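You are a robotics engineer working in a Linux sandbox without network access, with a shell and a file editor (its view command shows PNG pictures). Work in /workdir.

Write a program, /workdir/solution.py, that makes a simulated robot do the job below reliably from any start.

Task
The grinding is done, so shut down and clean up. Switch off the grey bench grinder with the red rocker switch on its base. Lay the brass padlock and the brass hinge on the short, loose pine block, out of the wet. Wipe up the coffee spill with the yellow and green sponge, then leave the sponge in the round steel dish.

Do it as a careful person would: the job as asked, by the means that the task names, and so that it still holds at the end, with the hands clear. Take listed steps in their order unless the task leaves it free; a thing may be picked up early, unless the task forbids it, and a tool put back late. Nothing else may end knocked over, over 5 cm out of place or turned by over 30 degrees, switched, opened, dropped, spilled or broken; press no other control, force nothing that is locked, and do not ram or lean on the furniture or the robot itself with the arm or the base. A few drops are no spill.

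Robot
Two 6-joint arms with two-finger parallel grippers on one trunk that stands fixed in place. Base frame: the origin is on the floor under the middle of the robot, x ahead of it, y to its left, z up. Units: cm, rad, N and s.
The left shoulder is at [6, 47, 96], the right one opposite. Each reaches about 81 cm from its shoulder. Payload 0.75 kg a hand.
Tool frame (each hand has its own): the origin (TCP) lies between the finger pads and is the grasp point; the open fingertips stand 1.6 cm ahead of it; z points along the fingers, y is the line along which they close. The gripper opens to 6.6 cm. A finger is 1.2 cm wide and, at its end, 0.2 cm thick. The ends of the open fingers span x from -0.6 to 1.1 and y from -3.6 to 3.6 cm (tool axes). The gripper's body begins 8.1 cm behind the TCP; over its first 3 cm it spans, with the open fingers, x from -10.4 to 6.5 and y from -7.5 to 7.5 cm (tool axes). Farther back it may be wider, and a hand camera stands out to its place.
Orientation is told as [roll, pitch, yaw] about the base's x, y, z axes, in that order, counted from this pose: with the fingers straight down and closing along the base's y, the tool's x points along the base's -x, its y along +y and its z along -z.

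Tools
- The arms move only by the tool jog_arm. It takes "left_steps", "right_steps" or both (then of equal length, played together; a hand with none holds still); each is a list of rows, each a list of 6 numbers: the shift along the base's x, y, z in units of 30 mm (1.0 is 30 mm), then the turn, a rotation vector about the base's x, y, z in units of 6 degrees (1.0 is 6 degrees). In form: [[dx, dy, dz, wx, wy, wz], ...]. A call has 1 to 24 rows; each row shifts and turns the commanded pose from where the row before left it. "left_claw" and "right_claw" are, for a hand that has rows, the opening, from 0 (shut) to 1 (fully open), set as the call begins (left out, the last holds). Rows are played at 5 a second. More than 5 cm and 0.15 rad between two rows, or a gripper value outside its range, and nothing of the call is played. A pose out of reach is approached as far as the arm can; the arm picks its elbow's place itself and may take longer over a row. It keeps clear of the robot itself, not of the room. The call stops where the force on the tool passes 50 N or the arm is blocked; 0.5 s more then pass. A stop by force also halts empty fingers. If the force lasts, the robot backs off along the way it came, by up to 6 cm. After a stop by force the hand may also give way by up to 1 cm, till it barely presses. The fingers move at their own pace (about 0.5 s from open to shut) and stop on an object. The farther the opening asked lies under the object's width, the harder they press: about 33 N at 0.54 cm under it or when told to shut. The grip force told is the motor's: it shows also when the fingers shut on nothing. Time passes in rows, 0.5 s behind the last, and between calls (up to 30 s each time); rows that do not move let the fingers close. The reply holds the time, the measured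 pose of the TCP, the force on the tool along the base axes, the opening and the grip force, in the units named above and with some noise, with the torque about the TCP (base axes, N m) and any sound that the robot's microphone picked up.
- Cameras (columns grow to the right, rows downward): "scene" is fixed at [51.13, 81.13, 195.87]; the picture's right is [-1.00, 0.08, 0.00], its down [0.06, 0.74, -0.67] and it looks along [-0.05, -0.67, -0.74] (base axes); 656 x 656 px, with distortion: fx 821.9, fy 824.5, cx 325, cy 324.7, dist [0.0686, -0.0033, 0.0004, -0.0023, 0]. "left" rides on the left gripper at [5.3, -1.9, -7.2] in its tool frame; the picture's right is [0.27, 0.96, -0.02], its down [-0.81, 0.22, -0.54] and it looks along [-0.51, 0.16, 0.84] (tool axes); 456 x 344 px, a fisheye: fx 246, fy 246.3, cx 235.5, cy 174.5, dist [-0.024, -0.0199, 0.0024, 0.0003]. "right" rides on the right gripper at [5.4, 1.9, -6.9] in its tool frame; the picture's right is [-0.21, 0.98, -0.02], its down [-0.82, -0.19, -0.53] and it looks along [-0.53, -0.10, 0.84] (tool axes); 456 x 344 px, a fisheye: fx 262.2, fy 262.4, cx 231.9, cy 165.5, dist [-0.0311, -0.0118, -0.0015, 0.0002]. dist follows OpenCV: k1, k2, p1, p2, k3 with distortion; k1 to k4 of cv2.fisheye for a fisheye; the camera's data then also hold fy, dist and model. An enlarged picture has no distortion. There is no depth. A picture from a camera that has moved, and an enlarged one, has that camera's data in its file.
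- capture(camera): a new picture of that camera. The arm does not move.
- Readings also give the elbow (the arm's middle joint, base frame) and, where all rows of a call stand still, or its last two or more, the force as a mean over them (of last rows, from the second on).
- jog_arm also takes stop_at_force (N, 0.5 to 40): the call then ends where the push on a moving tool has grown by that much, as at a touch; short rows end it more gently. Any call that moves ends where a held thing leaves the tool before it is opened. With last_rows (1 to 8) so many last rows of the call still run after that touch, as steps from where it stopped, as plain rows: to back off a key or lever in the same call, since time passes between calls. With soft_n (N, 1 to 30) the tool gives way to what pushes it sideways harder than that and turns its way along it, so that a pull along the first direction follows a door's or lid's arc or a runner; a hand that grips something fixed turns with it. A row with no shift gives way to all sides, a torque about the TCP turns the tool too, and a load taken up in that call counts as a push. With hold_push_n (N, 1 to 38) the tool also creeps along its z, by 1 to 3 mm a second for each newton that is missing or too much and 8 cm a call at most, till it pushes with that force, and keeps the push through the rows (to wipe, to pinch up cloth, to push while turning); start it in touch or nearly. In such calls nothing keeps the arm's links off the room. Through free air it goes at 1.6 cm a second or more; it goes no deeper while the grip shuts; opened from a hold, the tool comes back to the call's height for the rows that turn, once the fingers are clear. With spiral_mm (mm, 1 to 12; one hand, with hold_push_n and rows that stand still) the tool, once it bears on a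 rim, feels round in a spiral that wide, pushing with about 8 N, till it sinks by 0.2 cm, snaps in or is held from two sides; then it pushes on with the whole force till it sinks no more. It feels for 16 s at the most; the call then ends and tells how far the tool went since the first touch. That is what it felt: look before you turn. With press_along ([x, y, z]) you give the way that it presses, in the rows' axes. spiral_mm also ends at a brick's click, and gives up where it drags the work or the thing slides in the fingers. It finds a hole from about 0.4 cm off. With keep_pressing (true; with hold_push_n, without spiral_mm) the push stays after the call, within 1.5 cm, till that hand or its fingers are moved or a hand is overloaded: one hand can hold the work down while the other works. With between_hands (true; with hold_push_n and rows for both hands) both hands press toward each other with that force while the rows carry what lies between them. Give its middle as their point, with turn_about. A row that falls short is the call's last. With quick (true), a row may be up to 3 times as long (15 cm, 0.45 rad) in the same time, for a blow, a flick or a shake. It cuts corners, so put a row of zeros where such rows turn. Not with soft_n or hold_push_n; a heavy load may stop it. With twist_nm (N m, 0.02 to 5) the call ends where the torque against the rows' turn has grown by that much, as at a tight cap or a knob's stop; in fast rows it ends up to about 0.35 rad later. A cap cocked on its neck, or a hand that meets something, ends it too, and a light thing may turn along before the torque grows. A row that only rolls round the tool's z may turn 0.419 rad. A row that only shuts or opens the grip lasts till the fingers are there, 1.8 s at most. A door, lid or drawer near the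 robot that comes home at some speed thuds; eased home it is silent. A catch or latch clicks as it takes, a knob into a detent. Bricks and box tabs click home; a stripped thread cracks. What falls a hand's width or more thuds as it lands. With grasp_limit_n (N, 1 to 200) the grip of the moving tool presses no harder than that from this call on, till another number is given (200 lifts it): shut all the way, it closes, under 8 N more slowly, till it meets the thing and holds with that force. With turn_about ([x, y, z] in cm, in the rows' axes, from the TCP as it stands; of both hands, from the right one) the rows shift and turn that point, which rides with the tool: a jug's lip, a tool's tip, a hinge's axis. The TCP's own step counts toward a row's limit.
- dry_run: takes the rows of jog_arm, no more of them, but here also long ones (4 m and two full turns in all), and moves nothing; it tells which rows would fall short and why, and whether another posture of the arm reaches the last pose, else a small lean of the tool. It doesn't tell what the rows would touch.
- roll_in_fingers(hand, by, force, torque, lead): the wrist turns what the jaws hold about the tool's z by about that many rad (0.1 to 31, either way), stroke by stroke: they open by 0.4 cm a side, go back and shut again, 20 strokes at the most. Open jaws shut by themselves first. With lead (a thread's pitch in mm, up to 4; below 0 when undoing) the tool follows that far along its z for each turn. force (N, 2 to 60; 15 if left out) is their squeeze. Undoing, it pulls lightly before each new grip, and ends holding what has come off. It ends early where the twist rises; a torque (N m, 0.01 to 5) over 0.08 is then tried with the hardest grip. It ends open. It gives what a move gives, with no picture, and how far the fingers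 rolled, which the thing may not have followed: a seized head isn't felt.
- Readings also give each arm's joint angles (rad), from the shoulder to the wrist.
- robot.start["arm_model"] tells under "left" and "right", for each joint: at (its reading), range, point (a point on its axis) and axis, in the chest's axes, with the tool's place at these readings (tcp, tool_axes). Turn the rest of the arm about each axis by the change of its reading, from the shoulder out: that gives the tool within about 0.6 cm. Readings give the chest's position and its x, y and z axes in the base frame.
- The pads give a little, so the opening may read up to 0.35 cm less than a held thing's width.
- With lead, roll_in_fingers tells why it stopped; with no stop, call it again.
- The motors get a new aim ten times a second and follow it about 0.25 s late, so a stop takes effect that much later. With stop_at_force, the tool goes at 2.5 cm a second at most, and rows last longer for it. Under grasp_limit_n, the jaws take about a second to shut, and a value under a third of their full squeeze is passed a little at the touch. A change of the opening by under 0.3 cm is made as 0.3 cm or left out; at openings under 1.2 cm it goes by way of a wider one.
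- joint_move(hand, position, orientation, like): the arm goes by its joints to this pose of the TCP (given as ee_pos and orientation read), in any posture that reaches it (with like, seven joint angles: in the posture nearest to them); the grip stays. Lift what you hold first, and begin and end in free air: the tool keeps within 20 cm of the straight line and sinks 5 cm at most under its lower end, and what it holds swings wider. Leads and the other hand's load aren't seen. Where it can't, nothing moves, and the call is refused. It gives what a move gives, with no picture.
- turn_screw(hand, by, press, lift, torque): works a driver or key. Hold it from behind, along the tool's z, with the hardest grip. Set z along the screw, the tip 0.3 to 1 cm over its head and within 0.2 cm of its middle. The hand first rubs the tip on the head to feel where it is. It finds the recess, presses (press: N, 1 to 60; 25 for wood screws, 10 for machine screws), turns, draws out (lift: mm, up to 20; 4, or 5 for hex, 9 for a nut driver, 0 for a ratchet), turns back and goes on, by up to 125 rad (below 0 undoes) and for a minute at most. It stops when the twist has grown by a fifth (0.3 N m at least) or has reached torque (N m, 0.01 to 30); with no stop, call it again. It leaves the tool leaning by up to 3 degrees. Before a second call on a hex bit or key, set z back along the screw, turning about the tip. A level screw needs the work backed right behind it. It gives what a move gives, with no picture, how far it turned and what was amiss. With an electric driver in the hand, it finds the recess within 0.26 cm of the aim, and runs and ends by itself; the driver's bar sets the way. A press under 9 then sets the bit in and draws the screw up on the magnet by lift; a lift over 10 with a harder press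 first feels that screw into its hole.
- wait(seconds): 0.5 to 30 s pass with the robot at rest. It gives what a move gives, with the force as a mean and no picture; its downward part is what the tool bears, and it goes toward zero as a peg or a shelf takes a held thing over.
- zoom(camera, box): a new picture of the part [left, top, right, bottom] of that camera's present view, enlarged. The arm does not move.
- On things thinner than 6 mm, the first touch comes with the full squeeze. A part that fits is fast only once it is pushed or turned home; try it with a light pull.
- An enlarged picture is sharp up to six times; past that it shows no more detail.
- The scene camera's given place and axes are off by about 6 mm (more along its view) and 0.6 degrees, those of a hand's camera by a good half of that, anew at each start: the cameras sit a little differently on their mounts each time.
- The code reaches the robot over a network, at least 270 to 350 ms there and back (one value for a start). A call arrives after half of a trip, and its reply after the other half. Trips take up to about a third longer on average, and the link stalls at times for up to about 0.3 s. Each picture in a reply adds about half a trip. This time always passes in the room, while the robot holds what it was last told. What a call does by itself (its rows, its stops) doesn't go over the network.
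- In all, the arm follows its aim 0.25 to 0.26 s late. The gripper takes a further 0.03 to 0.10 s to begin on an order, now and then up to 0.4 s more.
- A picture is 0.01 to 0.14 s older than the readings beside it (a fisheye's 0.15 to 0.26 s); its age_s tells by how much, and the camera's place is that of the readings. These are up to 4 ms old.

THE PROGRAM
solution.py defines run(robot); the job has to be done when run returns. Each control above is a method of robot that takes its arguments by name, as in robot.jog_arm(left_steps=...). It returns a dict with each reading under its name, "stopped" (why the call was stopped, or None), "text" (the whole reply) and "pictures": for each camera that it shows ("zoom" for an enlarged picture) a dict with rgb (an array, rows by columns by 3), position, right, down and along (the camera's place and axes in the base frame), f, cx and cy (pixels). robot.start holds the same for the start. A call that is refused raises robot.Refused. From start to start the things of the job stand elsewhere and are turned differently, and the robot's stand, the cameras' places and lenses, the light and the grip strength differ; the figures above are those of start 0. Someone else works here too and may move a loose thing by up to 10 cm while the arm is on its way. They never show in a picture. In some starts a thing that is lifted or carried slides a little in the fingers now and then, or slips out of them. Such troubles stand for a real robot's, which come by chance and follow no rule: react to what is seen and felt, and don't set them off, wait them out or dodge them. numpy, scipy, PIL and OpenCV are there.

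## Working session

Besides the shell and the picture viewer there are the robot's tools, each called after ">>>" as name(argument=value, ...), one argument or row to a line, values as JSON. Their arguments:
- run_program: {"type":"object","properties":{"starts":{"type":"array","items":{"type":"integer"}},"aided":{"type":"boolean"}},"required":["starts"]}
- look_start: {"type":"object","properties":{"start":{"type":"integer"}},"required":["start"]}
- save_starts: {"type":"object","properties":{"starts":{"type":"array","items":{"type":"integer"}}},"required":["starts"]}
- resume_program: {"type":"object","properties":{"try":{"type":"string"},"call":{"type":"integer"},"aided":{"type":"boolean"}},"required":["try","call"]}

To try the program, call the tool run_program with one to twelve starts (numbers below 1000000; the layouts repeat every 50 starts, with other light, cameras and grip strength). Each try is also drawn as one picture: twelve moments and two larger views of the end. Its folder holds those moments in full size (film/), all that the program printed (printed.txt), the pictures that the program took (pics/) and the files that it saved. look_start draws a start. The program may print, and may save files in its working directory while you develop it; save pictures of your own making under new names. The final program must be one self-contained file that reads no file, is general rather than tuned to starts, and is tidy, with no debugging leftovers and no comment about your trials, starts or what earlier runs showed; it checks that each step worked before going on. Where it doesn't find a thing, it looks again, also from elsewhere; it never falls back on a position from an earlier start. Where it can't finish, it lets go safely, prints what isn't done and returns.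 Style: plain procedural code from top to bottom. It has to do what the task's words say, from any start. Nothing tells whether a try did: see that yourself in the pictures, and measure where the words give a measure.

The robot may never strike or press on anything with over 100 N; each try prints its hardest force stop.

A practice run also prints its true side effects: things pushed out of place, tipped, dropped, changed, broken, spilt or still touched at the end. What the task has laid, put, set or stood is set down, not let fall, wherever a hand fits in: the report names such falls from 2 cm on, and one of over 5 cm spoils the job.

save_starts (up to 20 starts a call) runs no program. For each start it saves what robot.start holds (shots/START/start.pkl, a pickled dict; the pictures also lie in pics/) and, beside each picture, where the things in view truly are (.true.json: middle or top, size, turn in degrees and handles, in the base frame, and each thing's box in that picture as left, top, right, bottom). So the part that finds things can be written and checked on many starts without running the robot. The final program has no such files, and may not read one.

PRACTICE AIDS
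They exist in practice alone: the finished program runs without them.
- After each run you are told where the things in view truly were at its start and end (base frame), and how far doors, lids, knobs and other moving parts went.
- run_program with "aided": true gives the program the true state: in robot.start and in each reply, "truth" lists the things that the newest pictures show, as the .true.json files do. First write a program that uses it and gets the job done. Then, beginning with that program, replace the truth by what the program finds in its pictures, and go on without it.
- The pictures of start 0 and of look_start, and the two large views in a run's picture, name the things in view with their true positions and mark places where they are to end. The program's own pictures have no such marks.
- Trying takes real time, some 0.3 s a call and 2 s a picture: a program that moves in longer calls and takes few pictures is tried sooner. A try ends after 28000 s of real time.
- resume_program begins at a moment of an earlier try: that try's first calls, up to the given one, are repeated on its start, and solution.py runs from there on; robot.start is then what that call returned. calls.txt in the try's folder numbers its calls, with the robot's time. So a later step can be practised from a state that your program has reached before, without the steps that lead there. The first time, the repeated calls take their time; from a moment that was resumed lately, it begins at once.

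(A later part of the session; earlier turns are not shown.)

View /workdir/dev/m1.png

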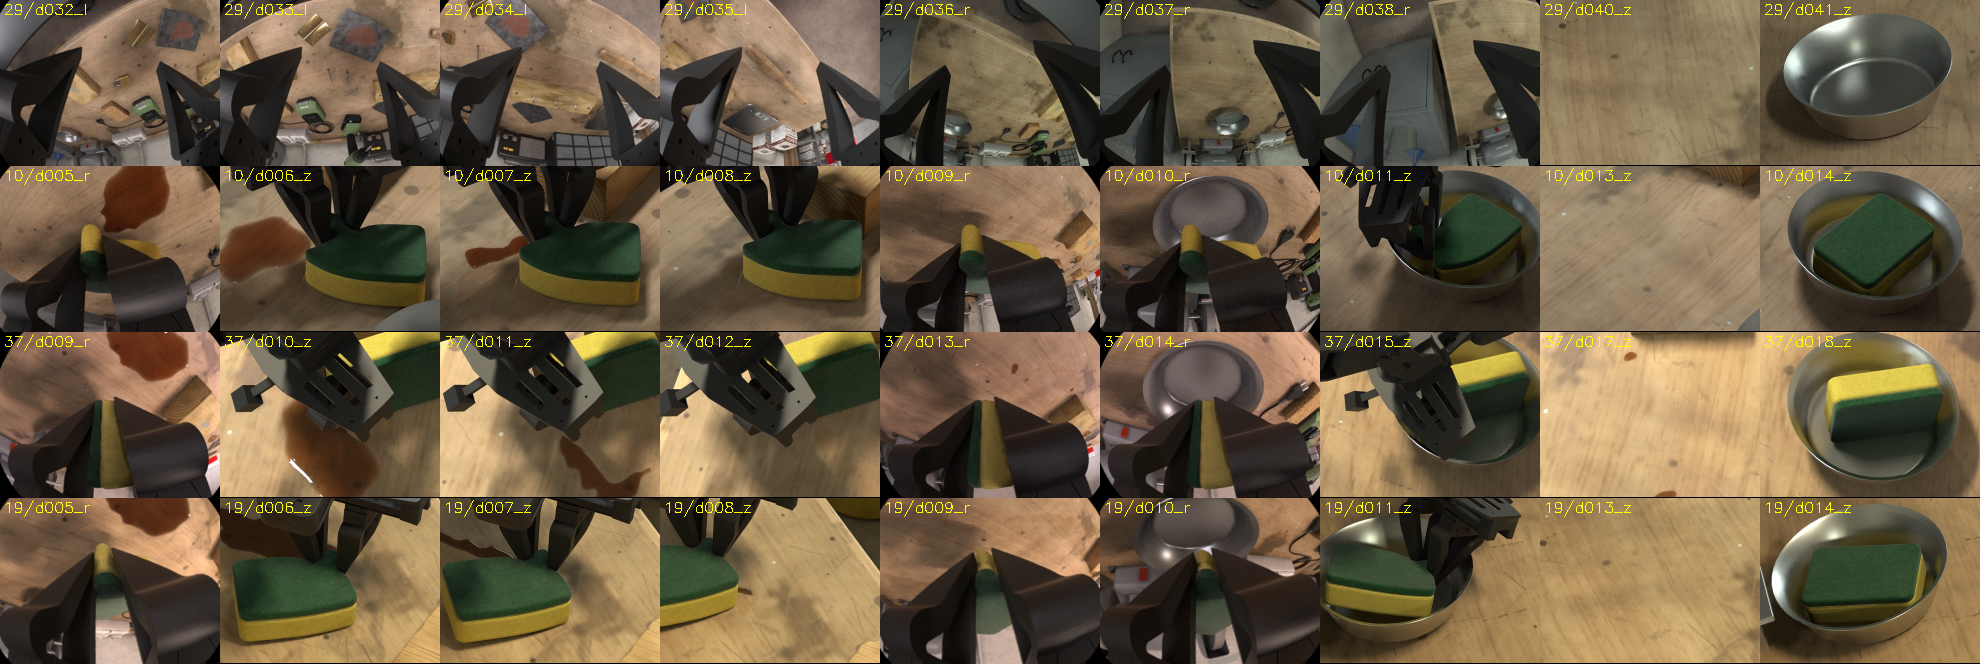

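```bash
cd /workdir && wc -l src/*.py && cat src/1_head.py src/2_see.py
```

```text
   87 src/1_head.py
  188 src/2_see.py
  145 src/3_hand.py
  149 src/4_arm.py
  494 src/5_job.py
 1063 total
"""Switch off the grinder, lay the brass parts on the block, wipe the spill, stow the sponge.

The scene camera gives a map of the bench. Each picture of a hand's camera is laid on the wood
grain of that map, which tells where the hand really is; all goals are given in the map's frame.
Lengths are in cm and angles in degrees.
"""
import cv2
import numpy as np
from scipy.optimize import least_squares
from scipy.spatial.transform import Rotation

BENCH = 86.0  # the height that the map gives to the bench top; the hands measure their own to it
MAP_MIDDLE, MAP_HALF = (55.0, 20.0), (42.0, 86.0)
HEIGHT = {'block': 4.4, 'sponge': 3.2, 'dish': 4.4, 'hinge': 0.2, 'padlock': 1.5, 'rocker': 2.8}
DISH_RIM, DISH_FOOT = 7.4, 5.5
SHOULDER = {'left': np.array([6.0, 47.0, 96.0]), 'right': np.array([6.0, -47.0, 96.0])}
DOWN = np.diag([-1.0, 1.0, -1.0])
UP = np.array([0.0, 0.0, 1.0])


# ---------------------------------------------------------------- geometry

def unit(angle):
    return np.array([np.cos(np.radians(angle)), np.sin(np.radians(angle)), 0.0])


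def heading(vector):
    return np.degrees(np.arctan2(vector[1], vector[0]))


def wrap(angle, period=360):
    return (angle + period / 2) % period - period / 2


def ramp(value, low, high):
    return np.clip((value - low) / (high - low), 0, 1)


def apart(a, b):
    return float(np.hypot(a[0] - b[0], a[1] - b[1]))


def at(place, height):
    """The point that high over the bench at this place."""
    return np.array([place[0], place[1], BENCH + height])


def camera_axes(pic):
    return np.array([pic['right'], pic['down'], pic['along']], float)


def project(pic, points):
    """The pixels at which a picture shows these points."""
    seen = (np.asarray(points, float) - pic['position']) @ camera_axes(pic).T
    x, y, z = seen[..., 0], seen[..., 1], seen[..., 2]
    if pic.get('model') == 'fisheye':
        k = pic['dist']
        radius = np.maximum(np.hypot(x, y), 1e-9)
        t = np.arctan2(radius, z)
        scale = t * np.polyval([k[3], k[2], k[1], k[0], 1], np.minimum(t * t, 2)) / radius
    else:
        scale = 1 / np.maximum(z, 1e-3)
    return np.stack([pic['cx'] + pic['f'] * x * scale,
                     pic['cy'] + pic.get('fy', pic['f']) * y * scale], -1)


def top_view(pic, middle, half, height, res):
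    """A picture spread on a level plane: its colours, where it reaches, each pixel's place."""
    spans = [np.arange(-round(h * res), round(h * res) + 1) / res for h in np.broadcast_to(half, 2)]
    x, y = np.meshgrid(middle[0] + spans[0], middle[1] + spans[1])
    places = np.dstack([x, y, np.full_like(x, BENCH + height)])
    pixels = project(pic, places).astype(np.float32)
    rgb = cv2.remap(pic['rgb'], pixels, None, cv2.INTER_LINEAR)
    shown = cv2.remap(pic['usable'], pixels, None, cv2.INTER_NEAREST) > 0
    return rgb, shown, places


def blur(image, sigma):
    return cv2.GaussianBlur(image.astype(np.float32), (0, 0), sigma)


def grow(mask, pixels):
    size = 2 * int(pixels) + 1
    disc = cv2.getStructuringElement(cv2.MORPH_ELLIPSE, (size, size))
    return cv2.dilate(mask.astype(np.uint8), disc) > 0


# ---------------------------------------------------------------- finding things in pictures

def tints(rgb, wood):
    """Lightness, redness and yellowness, each as a logarithm against the bench's own colour."""
    log = np.log(rgb.astype(np.float32) + 6) - np.log(np.float32(wood) + 6)
    return log.mean(-1), log[..., 0] - log[..., 1], log[..., 1] - log[..., 2]


def bare_wood(rgb, wood):
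    light, red, yellow = (blur(t, 1.5) for t in tints(rgb, wood))
    return (light > -1.0) & (abs(red) < 0.09) & (abs(yellow) < 0.11) & (red + yellow > -0.15)


def likeness(name, light, red, yellow):
    """How well each pixel's colour suits the thing, from 0 to 1."""
    if name == 'sponge':
        return ramp(-red, 0.3, 0.55)
    if name == 'dish':
        return ramp(-red - yellow, 0.1, 0.22)
    if name == 'block':
        return ramp(yellow, 0.02, 0.12) * ramp(red, -0.2, -0.1) - ramp(-yellow, 0.08, 0.16)
    glare = ramp(light, 0.35, 0.5)
    return np.maximum(ramp(yellow, 0.1, 0.35) * ramp(red, -0.25, -0.15) * ramp(red, 0.45, 0.3), glare)


def features(pic, name, middle, half, res):
    """Edge directions and colour likeness in a top view at the height of the thing's top."""
    rgb, shown, places = top_view(pic, middle, half, HEIGHT[name], res)
    light, red, yellow = tints(rgb, pic['wood'])
    light, red, yellow = blur(light, res / 14), blur(red, res / 9), blur(yellow, res / 9)
    layers = np.dstack([light, 2 * red, 2 * yellow]) * (res / 8)
    gx, gy = cv2.Sobel(layers, -1, 1, 0), cv2.Sobel(layers, -1, 0, 1)
    xx, yy, xy = (gx * gx).sum(-1), (gy * gy).sum(-1), (gx * gy).sum(-1)
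    strength = np.sqrt(xx + yy) + 1e-6
    weight = ~grow(~shown, res / 4) / (strength * (strength + 0.8))
    colour = (likeness(name, light, red, yellow) - 0.4) * shown
    return np.dstack([(xx - yy) * weight, 2 * xy * weight, colour]).astype(np.float32), places


def oblong(length, width, z, corner=0.0):
    angles = np.radians([a + b for a in (0, 90, 180, 270) for b in (0, 45, 90)])
    signs = np.repeat([[1, 1], [-1, 1], [-1, -1], [1, -1]], 3, axis=0)
    outline = signs * (np.array([length, width]) / 2 - corner)
    outline = outline + corner * np.c_[np.cos(angles), np.sin(angles)]
    return np.c_[outline, np.full(12, z)][list(range(12)) + [0]]


def arc(radius, z, first=0, last=360, x=0.0):
    return np.array([radius * unit(a) + [x, 0, z] for a in np.arange(first, last + 1, 10)])


def shape(name):
    """The top and foot outlines of a thing's coloured body and its other edges.

    The origin lies under the place to grip it; the fingers close along y.
    """
    if name == 'block':
        return oblong(15, 9, 4.4), oblong(15, 9, 0), []
    if name == 'sponge':
        return oblong(9.35, 6.25, 3.2, 0.8), oblong(9.35, 6.25, 2.5, 0.8), []
    if name == 'dish':
        return arc(DISH_RIM, 4.4), arc(DISH_RIM, 4.3), []
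    if name == 'hinge':
        knuckle = [np.array([[-3.8, y, 0.35], [3.8, y, 0.35]]) for y in (-0.35, 0.35)]
        return oblong(7.6, 6.3, 0.2), oblong(7.6, 6.3, 0), knuckle
    shackle = [np.r_[[[1.8, -r, 0.75]], arc(r, 0.75, -90, 90, 3.0), [[1.8, r, 0.75]]]
               for r in (0.85, 1.45)]
    return oblong(3.6, 4, 1.5, 0.2), oblong(3.6, 4, 0, 0.2), shackle


def template(name, place, yaw, size, eye, res):
    """What features() gives for the thing at that place, as seen from the eye."""
    turn = Rotation.from_euler('z', yaw, degrees=True).as_matrix()
    eye = np.asarray(eye) - at(place, 0)

    def flat(points):
        rays = points * [size, size, 1] @ turn.T - eye
        return (eye + rays * (HEIGHT[name] - eye[2]) / rays[:, 2:])[:, :2] * res

    top, foot, others = shape(name)
    hull = cv2.convexHull(flat(np.r_[top, foot]).astype(np.float32))[:, 0]
    lines = [flat(top), np.r_[hull, hull[:1]]] + [flat(line) for line in others]
    half = int(max(abs(line).max() for line in lines) + res + 2)
    image = np.zeros((2 * half + 1, 2 * half + 1, 3), np.float32)
    count = 0
    for line in lines:
        run = np.r_[0, np.cumsum(np.linalg.norm(np.diff(line, axis=0), axis=1))]
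        points = np.c_[tuple(np.interp(np.arange(0, run[-1], 0.5), run, c) for c in line.T)]
        along = np.gradient(points, axis=0)
        angle = 2 * np.arctan2(along[:, 0], -along[:, 1])
        columns, rows = np.rint(points + half).astype(int).T
        np.add.at(image, (rows, columns, 0), np.cos(angle))
        np.add.at(image, (rows, columns, 1), np.sin(angle))
        count += len(points)
    image = blur(image * (1.5 / count), 0.8)
    inside = np.zeros(image.shape[:2], np.uint8)
    cv2.fillConvexPoly(inside, np.rint((hull + half) * 16).astype(np.int32), 1, shift=4)
    around = grow(inside, res) & (inside == 0)
    image[..., 2] = 0.5 * (inside / inside.sum() - around / around.sum())
    return image


def match(pic, name, middle, reach, yaws, sizes, res, count=1):
    """The best fits of a thing's shape within reach of a place, the best one first."""
    models = [(yaw, size, template(name, middle, yaw, size, pic['position'], res))
              for yaw in yaws for size in sizes]
    margin = max(len(model[2]) for model in models) // 2
    fine = 2 if res < 8 else 1
    half = (np.rint(np.asarray(reach) * res) + margin) / res
    image, places = features(pic, name, middle, half, res * fine)
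    if fine > 1:
        image, places = np.ascontiguousarray(blur(image, 1)[::2, ::2]), places[::2, ::2]
    scores = []
    for _, _, model in models:
        cut = margin - len(model) // 2
        part = image[cut:image.shape[0] - cut, cut:image.shape[1] - cut]
        scores.append(cv2.matchTemplate(part, model, cv2.TM_CCORR))
    best, which = np.max(scores, 0), np.argmax(scores, 0)
    fits = []
    for _ in range(count):
        row, column = np.unravel_index(best.argmax(), best.shape)
        yaw, size, _ = models[which[row, column]]
        fits.append({'place': at(places[row + margin, column + margin], 0), 'yaw': yaw,
                     'size': size, 'score': float(best[row, column])})
        cv2.circle(best, (int(column), int(row)), 2 * res, -1, -1)
    return fits


def all_yaws(name, step):
    return np.arange(0, {'dish': 1, 'padlock': 360}.get(name, 180), step)


def refine(pic, name, thing):
    """A closer fit of a thing that is roughly known."""
    res = 16 if name in ('hinge', 'padlock', 'sponge') else 8
    for reach, turn, growth in ((1.2, 4, 0.04), (0.4, 1.3, 0.02)):
        yaws = [0] if name == 'dish' else thing['yaw'] + turn * np.arange(-2, 3)
        sizes = thing['size'] + growth * np.arange(-1, 2)
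        thing = match(pic, name, thing['place'], reach, yaws, sizes, res)[0]
    return thing


def find(pic, name, middle, reach, count=1):
    """The closely fitted candidates for a thing within reach of a place, the best one first."""
    rough = match(pic, name, middle, reach, all_yaws(name, 10), [1.0], 4, count)
    return sorted((refine(pic, name, fit) for fit in rough), key=lambda fit: -fit['score'])


def blobs(mask, res, least, most):
    """The connected parts of a mask with an area between these bounds."""
    count, labels, stats, _ = cv2.connectedComponentsWithStats(mask.astype(np.uint8))
    return [labels == k for k in range(1, count) if least < stats[k, 4] / res ** 2 < most]


def find_rocker(pic, middle, half):
    """The middle of the small red patch that is set in grey, or None."""
    res = 8
    rgb, shown, places = top_view(pic, middle, half, HEIGHT['rocker'], res)
    _, red, yellow = (blur(t, 0.8) for t in tints(rgb, pic['wood']))
    best, best_score = None, 0.25
    for blob in blobs(shown & (red > 0.28), res, 0.3, 16):
        around = grow(blob, res) & ~grow(blob, res / 2) & shown
        grey = np.mean((red + yellow)[around] < -0.1)
        score = ramp(grey, 0, 0.4) * min(np.percentile((red - yellow)[blob], 80), 1)
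        place = places[blob].mean(0)
        if score > best_score and min(apart(place, s) for s in SHOULDER.values()) < 90:
            best, best_score = place, score
    return best


def find_spill(pic):
    """The places that the brown puddle covers, its highlights included, or None."""
    res = 4
    rgb, shown, places = top_view(pic, MAP_MIDDLE, MAP_HALF, 0, res)
    light, red, yellow = (blur(t, 0.7) for t in tints(rgb, pic['wood']))
    brown = (red > 0.22) & (light < -0.25)
    glint = (red + yellow < -0.15) & (light > 0.1) & grow(brown, 4 * res)
    wet = ~grow(~grow((brown | glint) & shown, 1), 1)
    bare = bare_wood(rgb, pic['wood'])
    best, best_score = None, 0.3
    for blob in blobs(grow(~grow(~wet, 2), 2), res, 12, 200):
        around = grow(blob, 2 * res) & ~grow(blob, res)
        score = bare[around].mean() * ramp(np.percentile(red[blob], 85), 0.2, 0.55)
        if score > best_score:
            best, best_score = places[grow(blob, 2) & wet], score
    return best
```

```bash
cd /workdir && cat src/3_hand.py src/4_arm.py
```

```text
# ---------------------------------------------------------------- where the hands really are

TIP = np.array([0.25, 0.0, 1.6])  # the middle of the fingers' ends, in tool axes
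FINGER_EDGE = np.array([[-0.6, 0, 0.4], [-0.35, 0, 1.6], [0.85, 0, 1.6], [0.85, 0.15, 1.6],
                        [1.5, 1.4, -1.4]])  # what the camera sees of a finger; y from its pad


def read_pose(reply, hand):
    """The TCP's place and the tool's axes as the motors tell them."""
    axes = Rotation.from_euler('xyz', reply[hand + '_orientation']).as_matrix() @ DOWN
    return np.array(reply[hand + '_ee_pos'], float), axes


def corrected(pose, error):
    """The fingertips' place and the tool's axes on the map, for a pose that the motors tell."""
    place, axes = pose
    return place + axes @ TIP + error[3:], Rotation.from_rotvec(error[:3]).as_matrix() @ axes


def hand_pose(rig, hand):
    return corrected(read_pose(rig['reply'], hand), rig[hand]['error'])


def posed(pic, tip, axes):
    """A hand's picture, given about its fingertips in tool axes, with the hand at this pose."""
    right, down, along = camera_axes(pic) @ axes.T
    return dict(pic, position=tip + axes @ pic['position'], right=right, down=down, along=along)


def camera_mount(start, hand):
    """The hand camera's given place and axes, about the fingertips and in tool axes."""
    pic = start['pictures'][hand]
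    place, axes = read_pose(start, hand)
    right, down, along = camera_axes(pic) @ axes
    return {'position': (pic['position'] - place) @ axes - TIP,
            'right': right, 'down': down, 'along': along}


def camera_seat(pic, lightness, gap):
    """The camera's true place on the hand, from the outline of the dark, open fingers."""
    edge = np.concatenate([np.linspace(a, b, 2 + int(6 * np.linalg.norm(b - a)))[1:]
                           for a, b in zip(FINGER_EDGE, FINGER_EDGE[1:])]) + [0, gap / 2, 0]
    points, outward = [], []
    for side in (1, -1):
        points.append(edge * [1, side, 1] - TIP)
        along = np.gradient(project(pic, points[-1]), axis=0)
        outward.append(side * along[:, ::-1] * [1, -1] / np.linalg.norm(along, axis=1)[:, None])
    points, outward = np.concatenate(points), np.concatenate(outward)
    shift = np.zeros(3)
    for step, width in ((0.12, 3.0), (0.06, 1.5), (0.02, 1.0)):
        shifts = shift + step * np.mgrid[-8:9, -8:9, -8:9].reshape(3, -1).T
        pixels = project(pic, points + shifts[:, None])
        outer, inner = (cv2.remap(lightness, (pixels + w * outward).astype(np.float32), None,
                                  cv2.INTER_LINEAR) for w in (width, -width))
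        shift = shifts[np.argmax(((outer - inner) / (outer + inner + 60)).mean(1))]
    return pic['position'] - shift


def clear_of_fingers(pic, gap):
    """The part of a hand's picture that lies within the lens' circle and beside the fingers."""
    usable = np.zeros(pic['rgb'].shape[:2], np.uint8)
    cv2.circle(usable, (round(pic['cx']), round(pic['cy'])), round(0.52 * usable.shape[1]), 1, -1)
    finger = np.r_[FINGER_EDGE, [[2.1, 2.6, -4.5], [0, 4, -8], [-3, 0, -8], [-1.3, 0, -3]]]
    for side in (1, -1):
        outline = project(pic, (finger + [0, gap / 2, 0]) * [1, side, 1] - TIP)
        cv2.fillPoly(usable, [np.rint(outline).astype(np.int32)], 0)
    return cv2.erode(usable, np.ones((5, 5), np.uint8))


def wood_colour(rgb):
    """The bench's colour, from pixels of which most show the bench."""
    warm = rgb[(rgb[:, 0] > 1.12 * rgb[:, 2]) & (rgb[:, 0] > 60)]
    if len(warm) < 20:
        return None
    return np.median(warm[warm[:, 0] >= np.percentile(warm[:, 0], 30)], 0)


def grain(pic, middle, half, res):
    """The fine pattern of the bare bench in a top view, where it shows, and the pixels' places."""
    rgb, shown, places = top_view(pic, middle, half, 0, res)
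    bare = ~grow(~(shown & bare_wood(rgb, pic['wood'])), 2)
    light = np.log(rgb.sum(2, dtype=np.float32) + 12) * bare
    fine, coarse = (blur(light, s) / (blur(bare, s) + 1e-6) for s in (0.9, 5))
    return np.clip((fine - coarse) * bare, -0.08, 0.08), bare, places


def register(chart, pic, pose, guess):
    """The error of a hand's read pose that lays its picture on the map, or None."""
    res, patch = 8, 16
    tip, axes = corrected(pose, guess)
    middle = tip - 4 * axes[:, 0]
    known, known_bare, places = grain(chart, middle, 22, res)
    error = guess
    for reach in (40, 12, 6):
        view = posed(pic, *corrected(pose, error))
        seen, seen_bare, _ = grain(view, middle, 22, res)
        padded = np.pad(known, reach)
        worth = (cv2.blur(np.float32(seen_bare), (2 * patch,) * 2) > 0.7) & grow(known_bare, reach)
        spots, found = [], []
        for row, column in np.argwhere(worth[patch:-patch:12, patch:-patch:12]) * 12:
            wide = 2 * (patch + reach)
            scores = cv2.matchTemplate(padded[row:row + wide, column:column + wide],
                                       seen[row:row + 2 * patch, column:column + 2 * patch],
                                       cv2.TM_CCOEFF_NORMED)
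            _, score, _, peak = cv2.minMaxLoc(scores)
            if score > 0.45:
                spots.append(places[row + patch, column + patch])
                found.append(spots[-1] + [(peak[0] - reach) / res, (peak[1] - reach) / res, 0])
        if len(spots) < 10:
            return None
        pixels = project(view, spots)

        def misfit(trial):
            misses = project(posed(pic, *corrected(pose, trial)), found) - pixels
            return np.r_[misses.ravel(), (trial - guess) * np.repeat([20, 0.7], 3)]

        for scale in (reach / 3, 1.5):
            error = least_squares(misfit, error, loss='cauchy', f_scale=scale).x
    agreeing = np.linalg.norm(misfit(error)[:-6].reshape(-1, 2), axis=1) < 2.5
    sound = agreeing.sum() >= 12 and agreeing.mean() > 0.55 and np.linalg.norm(error[:3]) < 0.2
    return error if sound else None


def locate_hand(rig, hand, shot):
    """Lay a hand's picture on the map and keep what it tells of the hand's pose."""
    arm, gap = rig[hand], rig['reply'][hand + '_finger_gap']
    pic = dict(shot, **arm['mount'])
    axes = camera_axes(shot).T @ camera_axes(pic)
    pose = shot['position'] - axes @ (pic['position'] + TIP), axes
    if gap > 6.5:
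        arm['open views'].append(shot['rgb'].max(2))
        arm['seat'] = camera_seat(pic, np.mean(arm['open views'], 0, dtype=np.float32), gap)
    pic['position'] = arm['seat']
    pic['usable'] = clear_of_fingers(pic, gap)
    tip, axes = corrected(pose, arm['error'])
    rgb, shown, _ = top_view(posed(pic, tip, axes), tip, 22, 0, 2)
    charted = top_view(rig['map'], tip, 22, 0, 2)[0]
    wood = wood_colour(rgb[shown & bare_wood(charted, rig['map']['wood'])])
    pic['wood'] = arm['wood'] = arm.get('wood', rig['map']['wood']) if wood is None else wood
    error = register(rig['map'], pic, pose, arm['error'])
    if error is not None:
        arm['error'] = error
    return dict(posed(pic, *corrected(pose, arm['error'])), located=error is not None)


# ---------------------------------------------------------------- moving the arms

WRIST = 20.0  # from the wrist's middle to the TCP
FULL_STRETCH = 59.3  # the farthest that the wrist works from the shoulder
TRAVEL = 11.0  # the fingertips' height over the bench between two places


def tool_axes(yaw, lean=0.0, side=0.0):
    """Fingers down and closing across yaw, then their tips leant toward yaw and to its left."""
    return Rotation.from_euler('ZXY', [yaw, side, -lean], degrees=True).as_matrix() @ DOWN


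def bearing(hand, place):
    return heading(place - SHOULDER[hand])


def uncorrected(rig, hand, tip, axes):
    """What the motors have to read for the hand to be at this pose on the map."""
    error = rig[hand]['error']
    axes = Rotation.from_rotvec(-error[:3]).as_matrix() @ axes
    return tip - error[3:] - axes @ TIP, axes


def stretch(rig, hand, tip, axes):
    place, axes = uncorrected(rig, hand, tip, axes)
    return np.linalg.norm(place - WRIST * axes[:, 2] - SHOULDER[hand])


def about_shoulder(hand, place, axes):
    """A pose as radius, bearing, height, yaw against the bearing, lean and side lean."""
    yaw, side, pitch = Rotation.from_matrix(axes @ DOWN).as_euler('ZXY', degrees=True)
    way = bearing(hand, place)
    return np.array([apart(place, SHOULDER[hand]), way, place[2], wrap(yaw - way), -pitch, side])


def rows_between(hand, first, last, step):
    """Rows that swing the hand round its shoulder from one read pose to another."""
    first, last = about_shoulder(hand, *first), about_shoulder(hand, *last)
    for count in range(2, 300):
        way = np.linspace(first, last, count)
        places = [SHOULDER[hand] * [1, 1, 0] + w[0] * unit(w[1]) + w[2] * UP for w in way]
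        axes = Rotation.from_matrix([tool_axes(w[1] + w[3], w[4], w[5]) for w in way])
        shifts, turns = np.diff(places, axis=0), (axes[1:] * axes[:-1].inv()).as_rotvec()
        if max(np.linalg.norm(shifts, axis=1)) <= step and max(np.linalg.norm(turns, axis=1)) <= 0.12:
            break
    return np.c_[shifts / 3, np.degrees(turns) / 6].tolist()


def jog(rig, hand, rows, claw=None, **options):
    """Play rows with one hand; tells whether they ran to their end."""
    if claw is not None:
        options[hand + '_claw'] = claw
    for first in range(0, len(rows), 24):
        rig['reply'] = rig['robot'].jog_arm(**{hand + '_steps': rows[first:first + 24]}, **options)
        rig['clicks'] += 'click' in rig['reply']['text']
        if rig['reply']['stopped']:
            return False
    return True


def set_claw(rig, hand, claw, **options):
    jog(rig, hand, [[0.0] * 6] * 3, claw, **options)


def finger_gap(rig, hand):
    return rig['reply'][hand + '_finger_gap']


def move(rig, hand, tip, axes=None, step=3.5, claw=None):
    """One move of the fingertips toward a place on the map; the soft arm ends a little off it."""
    axes = hand_pose(rig, hand)[1] if axes is None else axes
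    rows = rows_between(hand, read_pose(rig['reply'], hand), uncorrected(rig, hand, tip, axes), step)
    return jog(rig, hand, rows + [[0.0] * 6], claw)


def settle(rig, hand, tip, axes, tolerance=0.15, step=3.5):
    """Move, then make up for what the arm falls short; tells whether it came near the place."""
    for _ in range(5):
        if not move(rig, hand, tip, axes, step):
            return False
        miss = np.linalg.norm((hand_pose(rig, hand)[0] - tip) * [1, 1, 0.5])
        if miss < tolerance:
            break
    return miss < 1.0


def rise(rig, hand, height=TRAVEL):
    """Lift the hand, and draw it in as far as its reach requires."""
    tip, axes = hand_pose(rig, hand)
    if tip[2] < BENCH + height - 1:
        goal = at(tip, height)
        while stretch(rig, hand, goal, axes) > FULL_STRETCH:
            goal -= 0.3 * unit(bearing(hand, tip))
        move(rig, hand, goal, step=2)


def park(rig, hand):
    """Put the hand beside the trunk, where it hides nothing from the scene camera."""
    place = np.array([9.0, np.sign(SHOULDER[hand][1]) * 21, 108.5])
    if apart(hand_pose(rig, hand)[0], place) > 5:
        rise(rig, hand)
        move(rig, hand, place, tool_axes(bearing(hand, place)))


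def look(rig, hand):
    """A new picture of the hand's camera, laid on the map."""
    return locate_hand(rig, hand, rig['robot'].capture(camera=hand)['pictures'][hand])


def pinhole(pic):
    return np.array([[pic['f'], 0, pic['cx']], [0, pic['f'], pic['cy']], [0, 0, 1]]) @ camera_axes(pic)


def scene_picture(rig):
    """A sharp picture of the whole scene, joined from four enlarged quarters."""
    scene = rig['robot'].start['pictures']['scene']
    rows, columns = scene['rgb'].shape[:2]
    chart = {key: np.array(scene[key]) for key in ('position', 'right', 'down', 'along')}
    chart.update(f=2 * scene['f'], cx=2 * scene['cx'], cy=2 * scene['cy'],
                 rgb=np.zeros((2 * rows, 2 * columns, 3), np.uint8),
                 usable=np.zeros((2 * rows, 2 * columns), np.uint8))
    for left, top in ((0, 0), (0.48, 0), (0, 0.48), (0.48, 0.48)):
        box = np.array([left, top, left + 0.52, top + 0.52]) * [columns, rows, columns, rows]
        tile = rig['robot'].zoom(camera='scene', box=box.astype(int).tolist())['pictures']['zoom']
        layers = np.dstack([tile['rgb'], np.full(tile['rgb'].shape[:2], 255, np.uint8)])
        layers = cv2.warpPerspective(layers, pinhole(chart) @ np.linalg.inv(pinhole(tile)),
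                                     (2 * columns, 2 * rows), flags=cv2.INTER_CUBIC)
        whole = ~grow(layers[..., 3] < 255, 2)
        chart['rgb'][whole], chart['usable'][whole] = layers[whole, :3], 1
    rgb, shown, _ = top_view(chart, (50, 20), (22, 70), 0, 2)
    chart['wood'] = wood_colour(rgb[shown])
    return chart


def survey(rig):
    for hand in SHOULDER:
        park(rig, hand)
    rig['map'] = scene_picture(rig)


def new_rig(robot):
    rig = {'robot': robot, 'reply': robot.start, 'clicks': 0, 'things': {}}
    for hand in SHOULDER:
        mount = camera_mount(robot.start, hand)
        rig[hand] = {'mount': mount, 'seat': mount['position'], 'open views': [],
                     'error': np.zeros(6)}
    return rig
```

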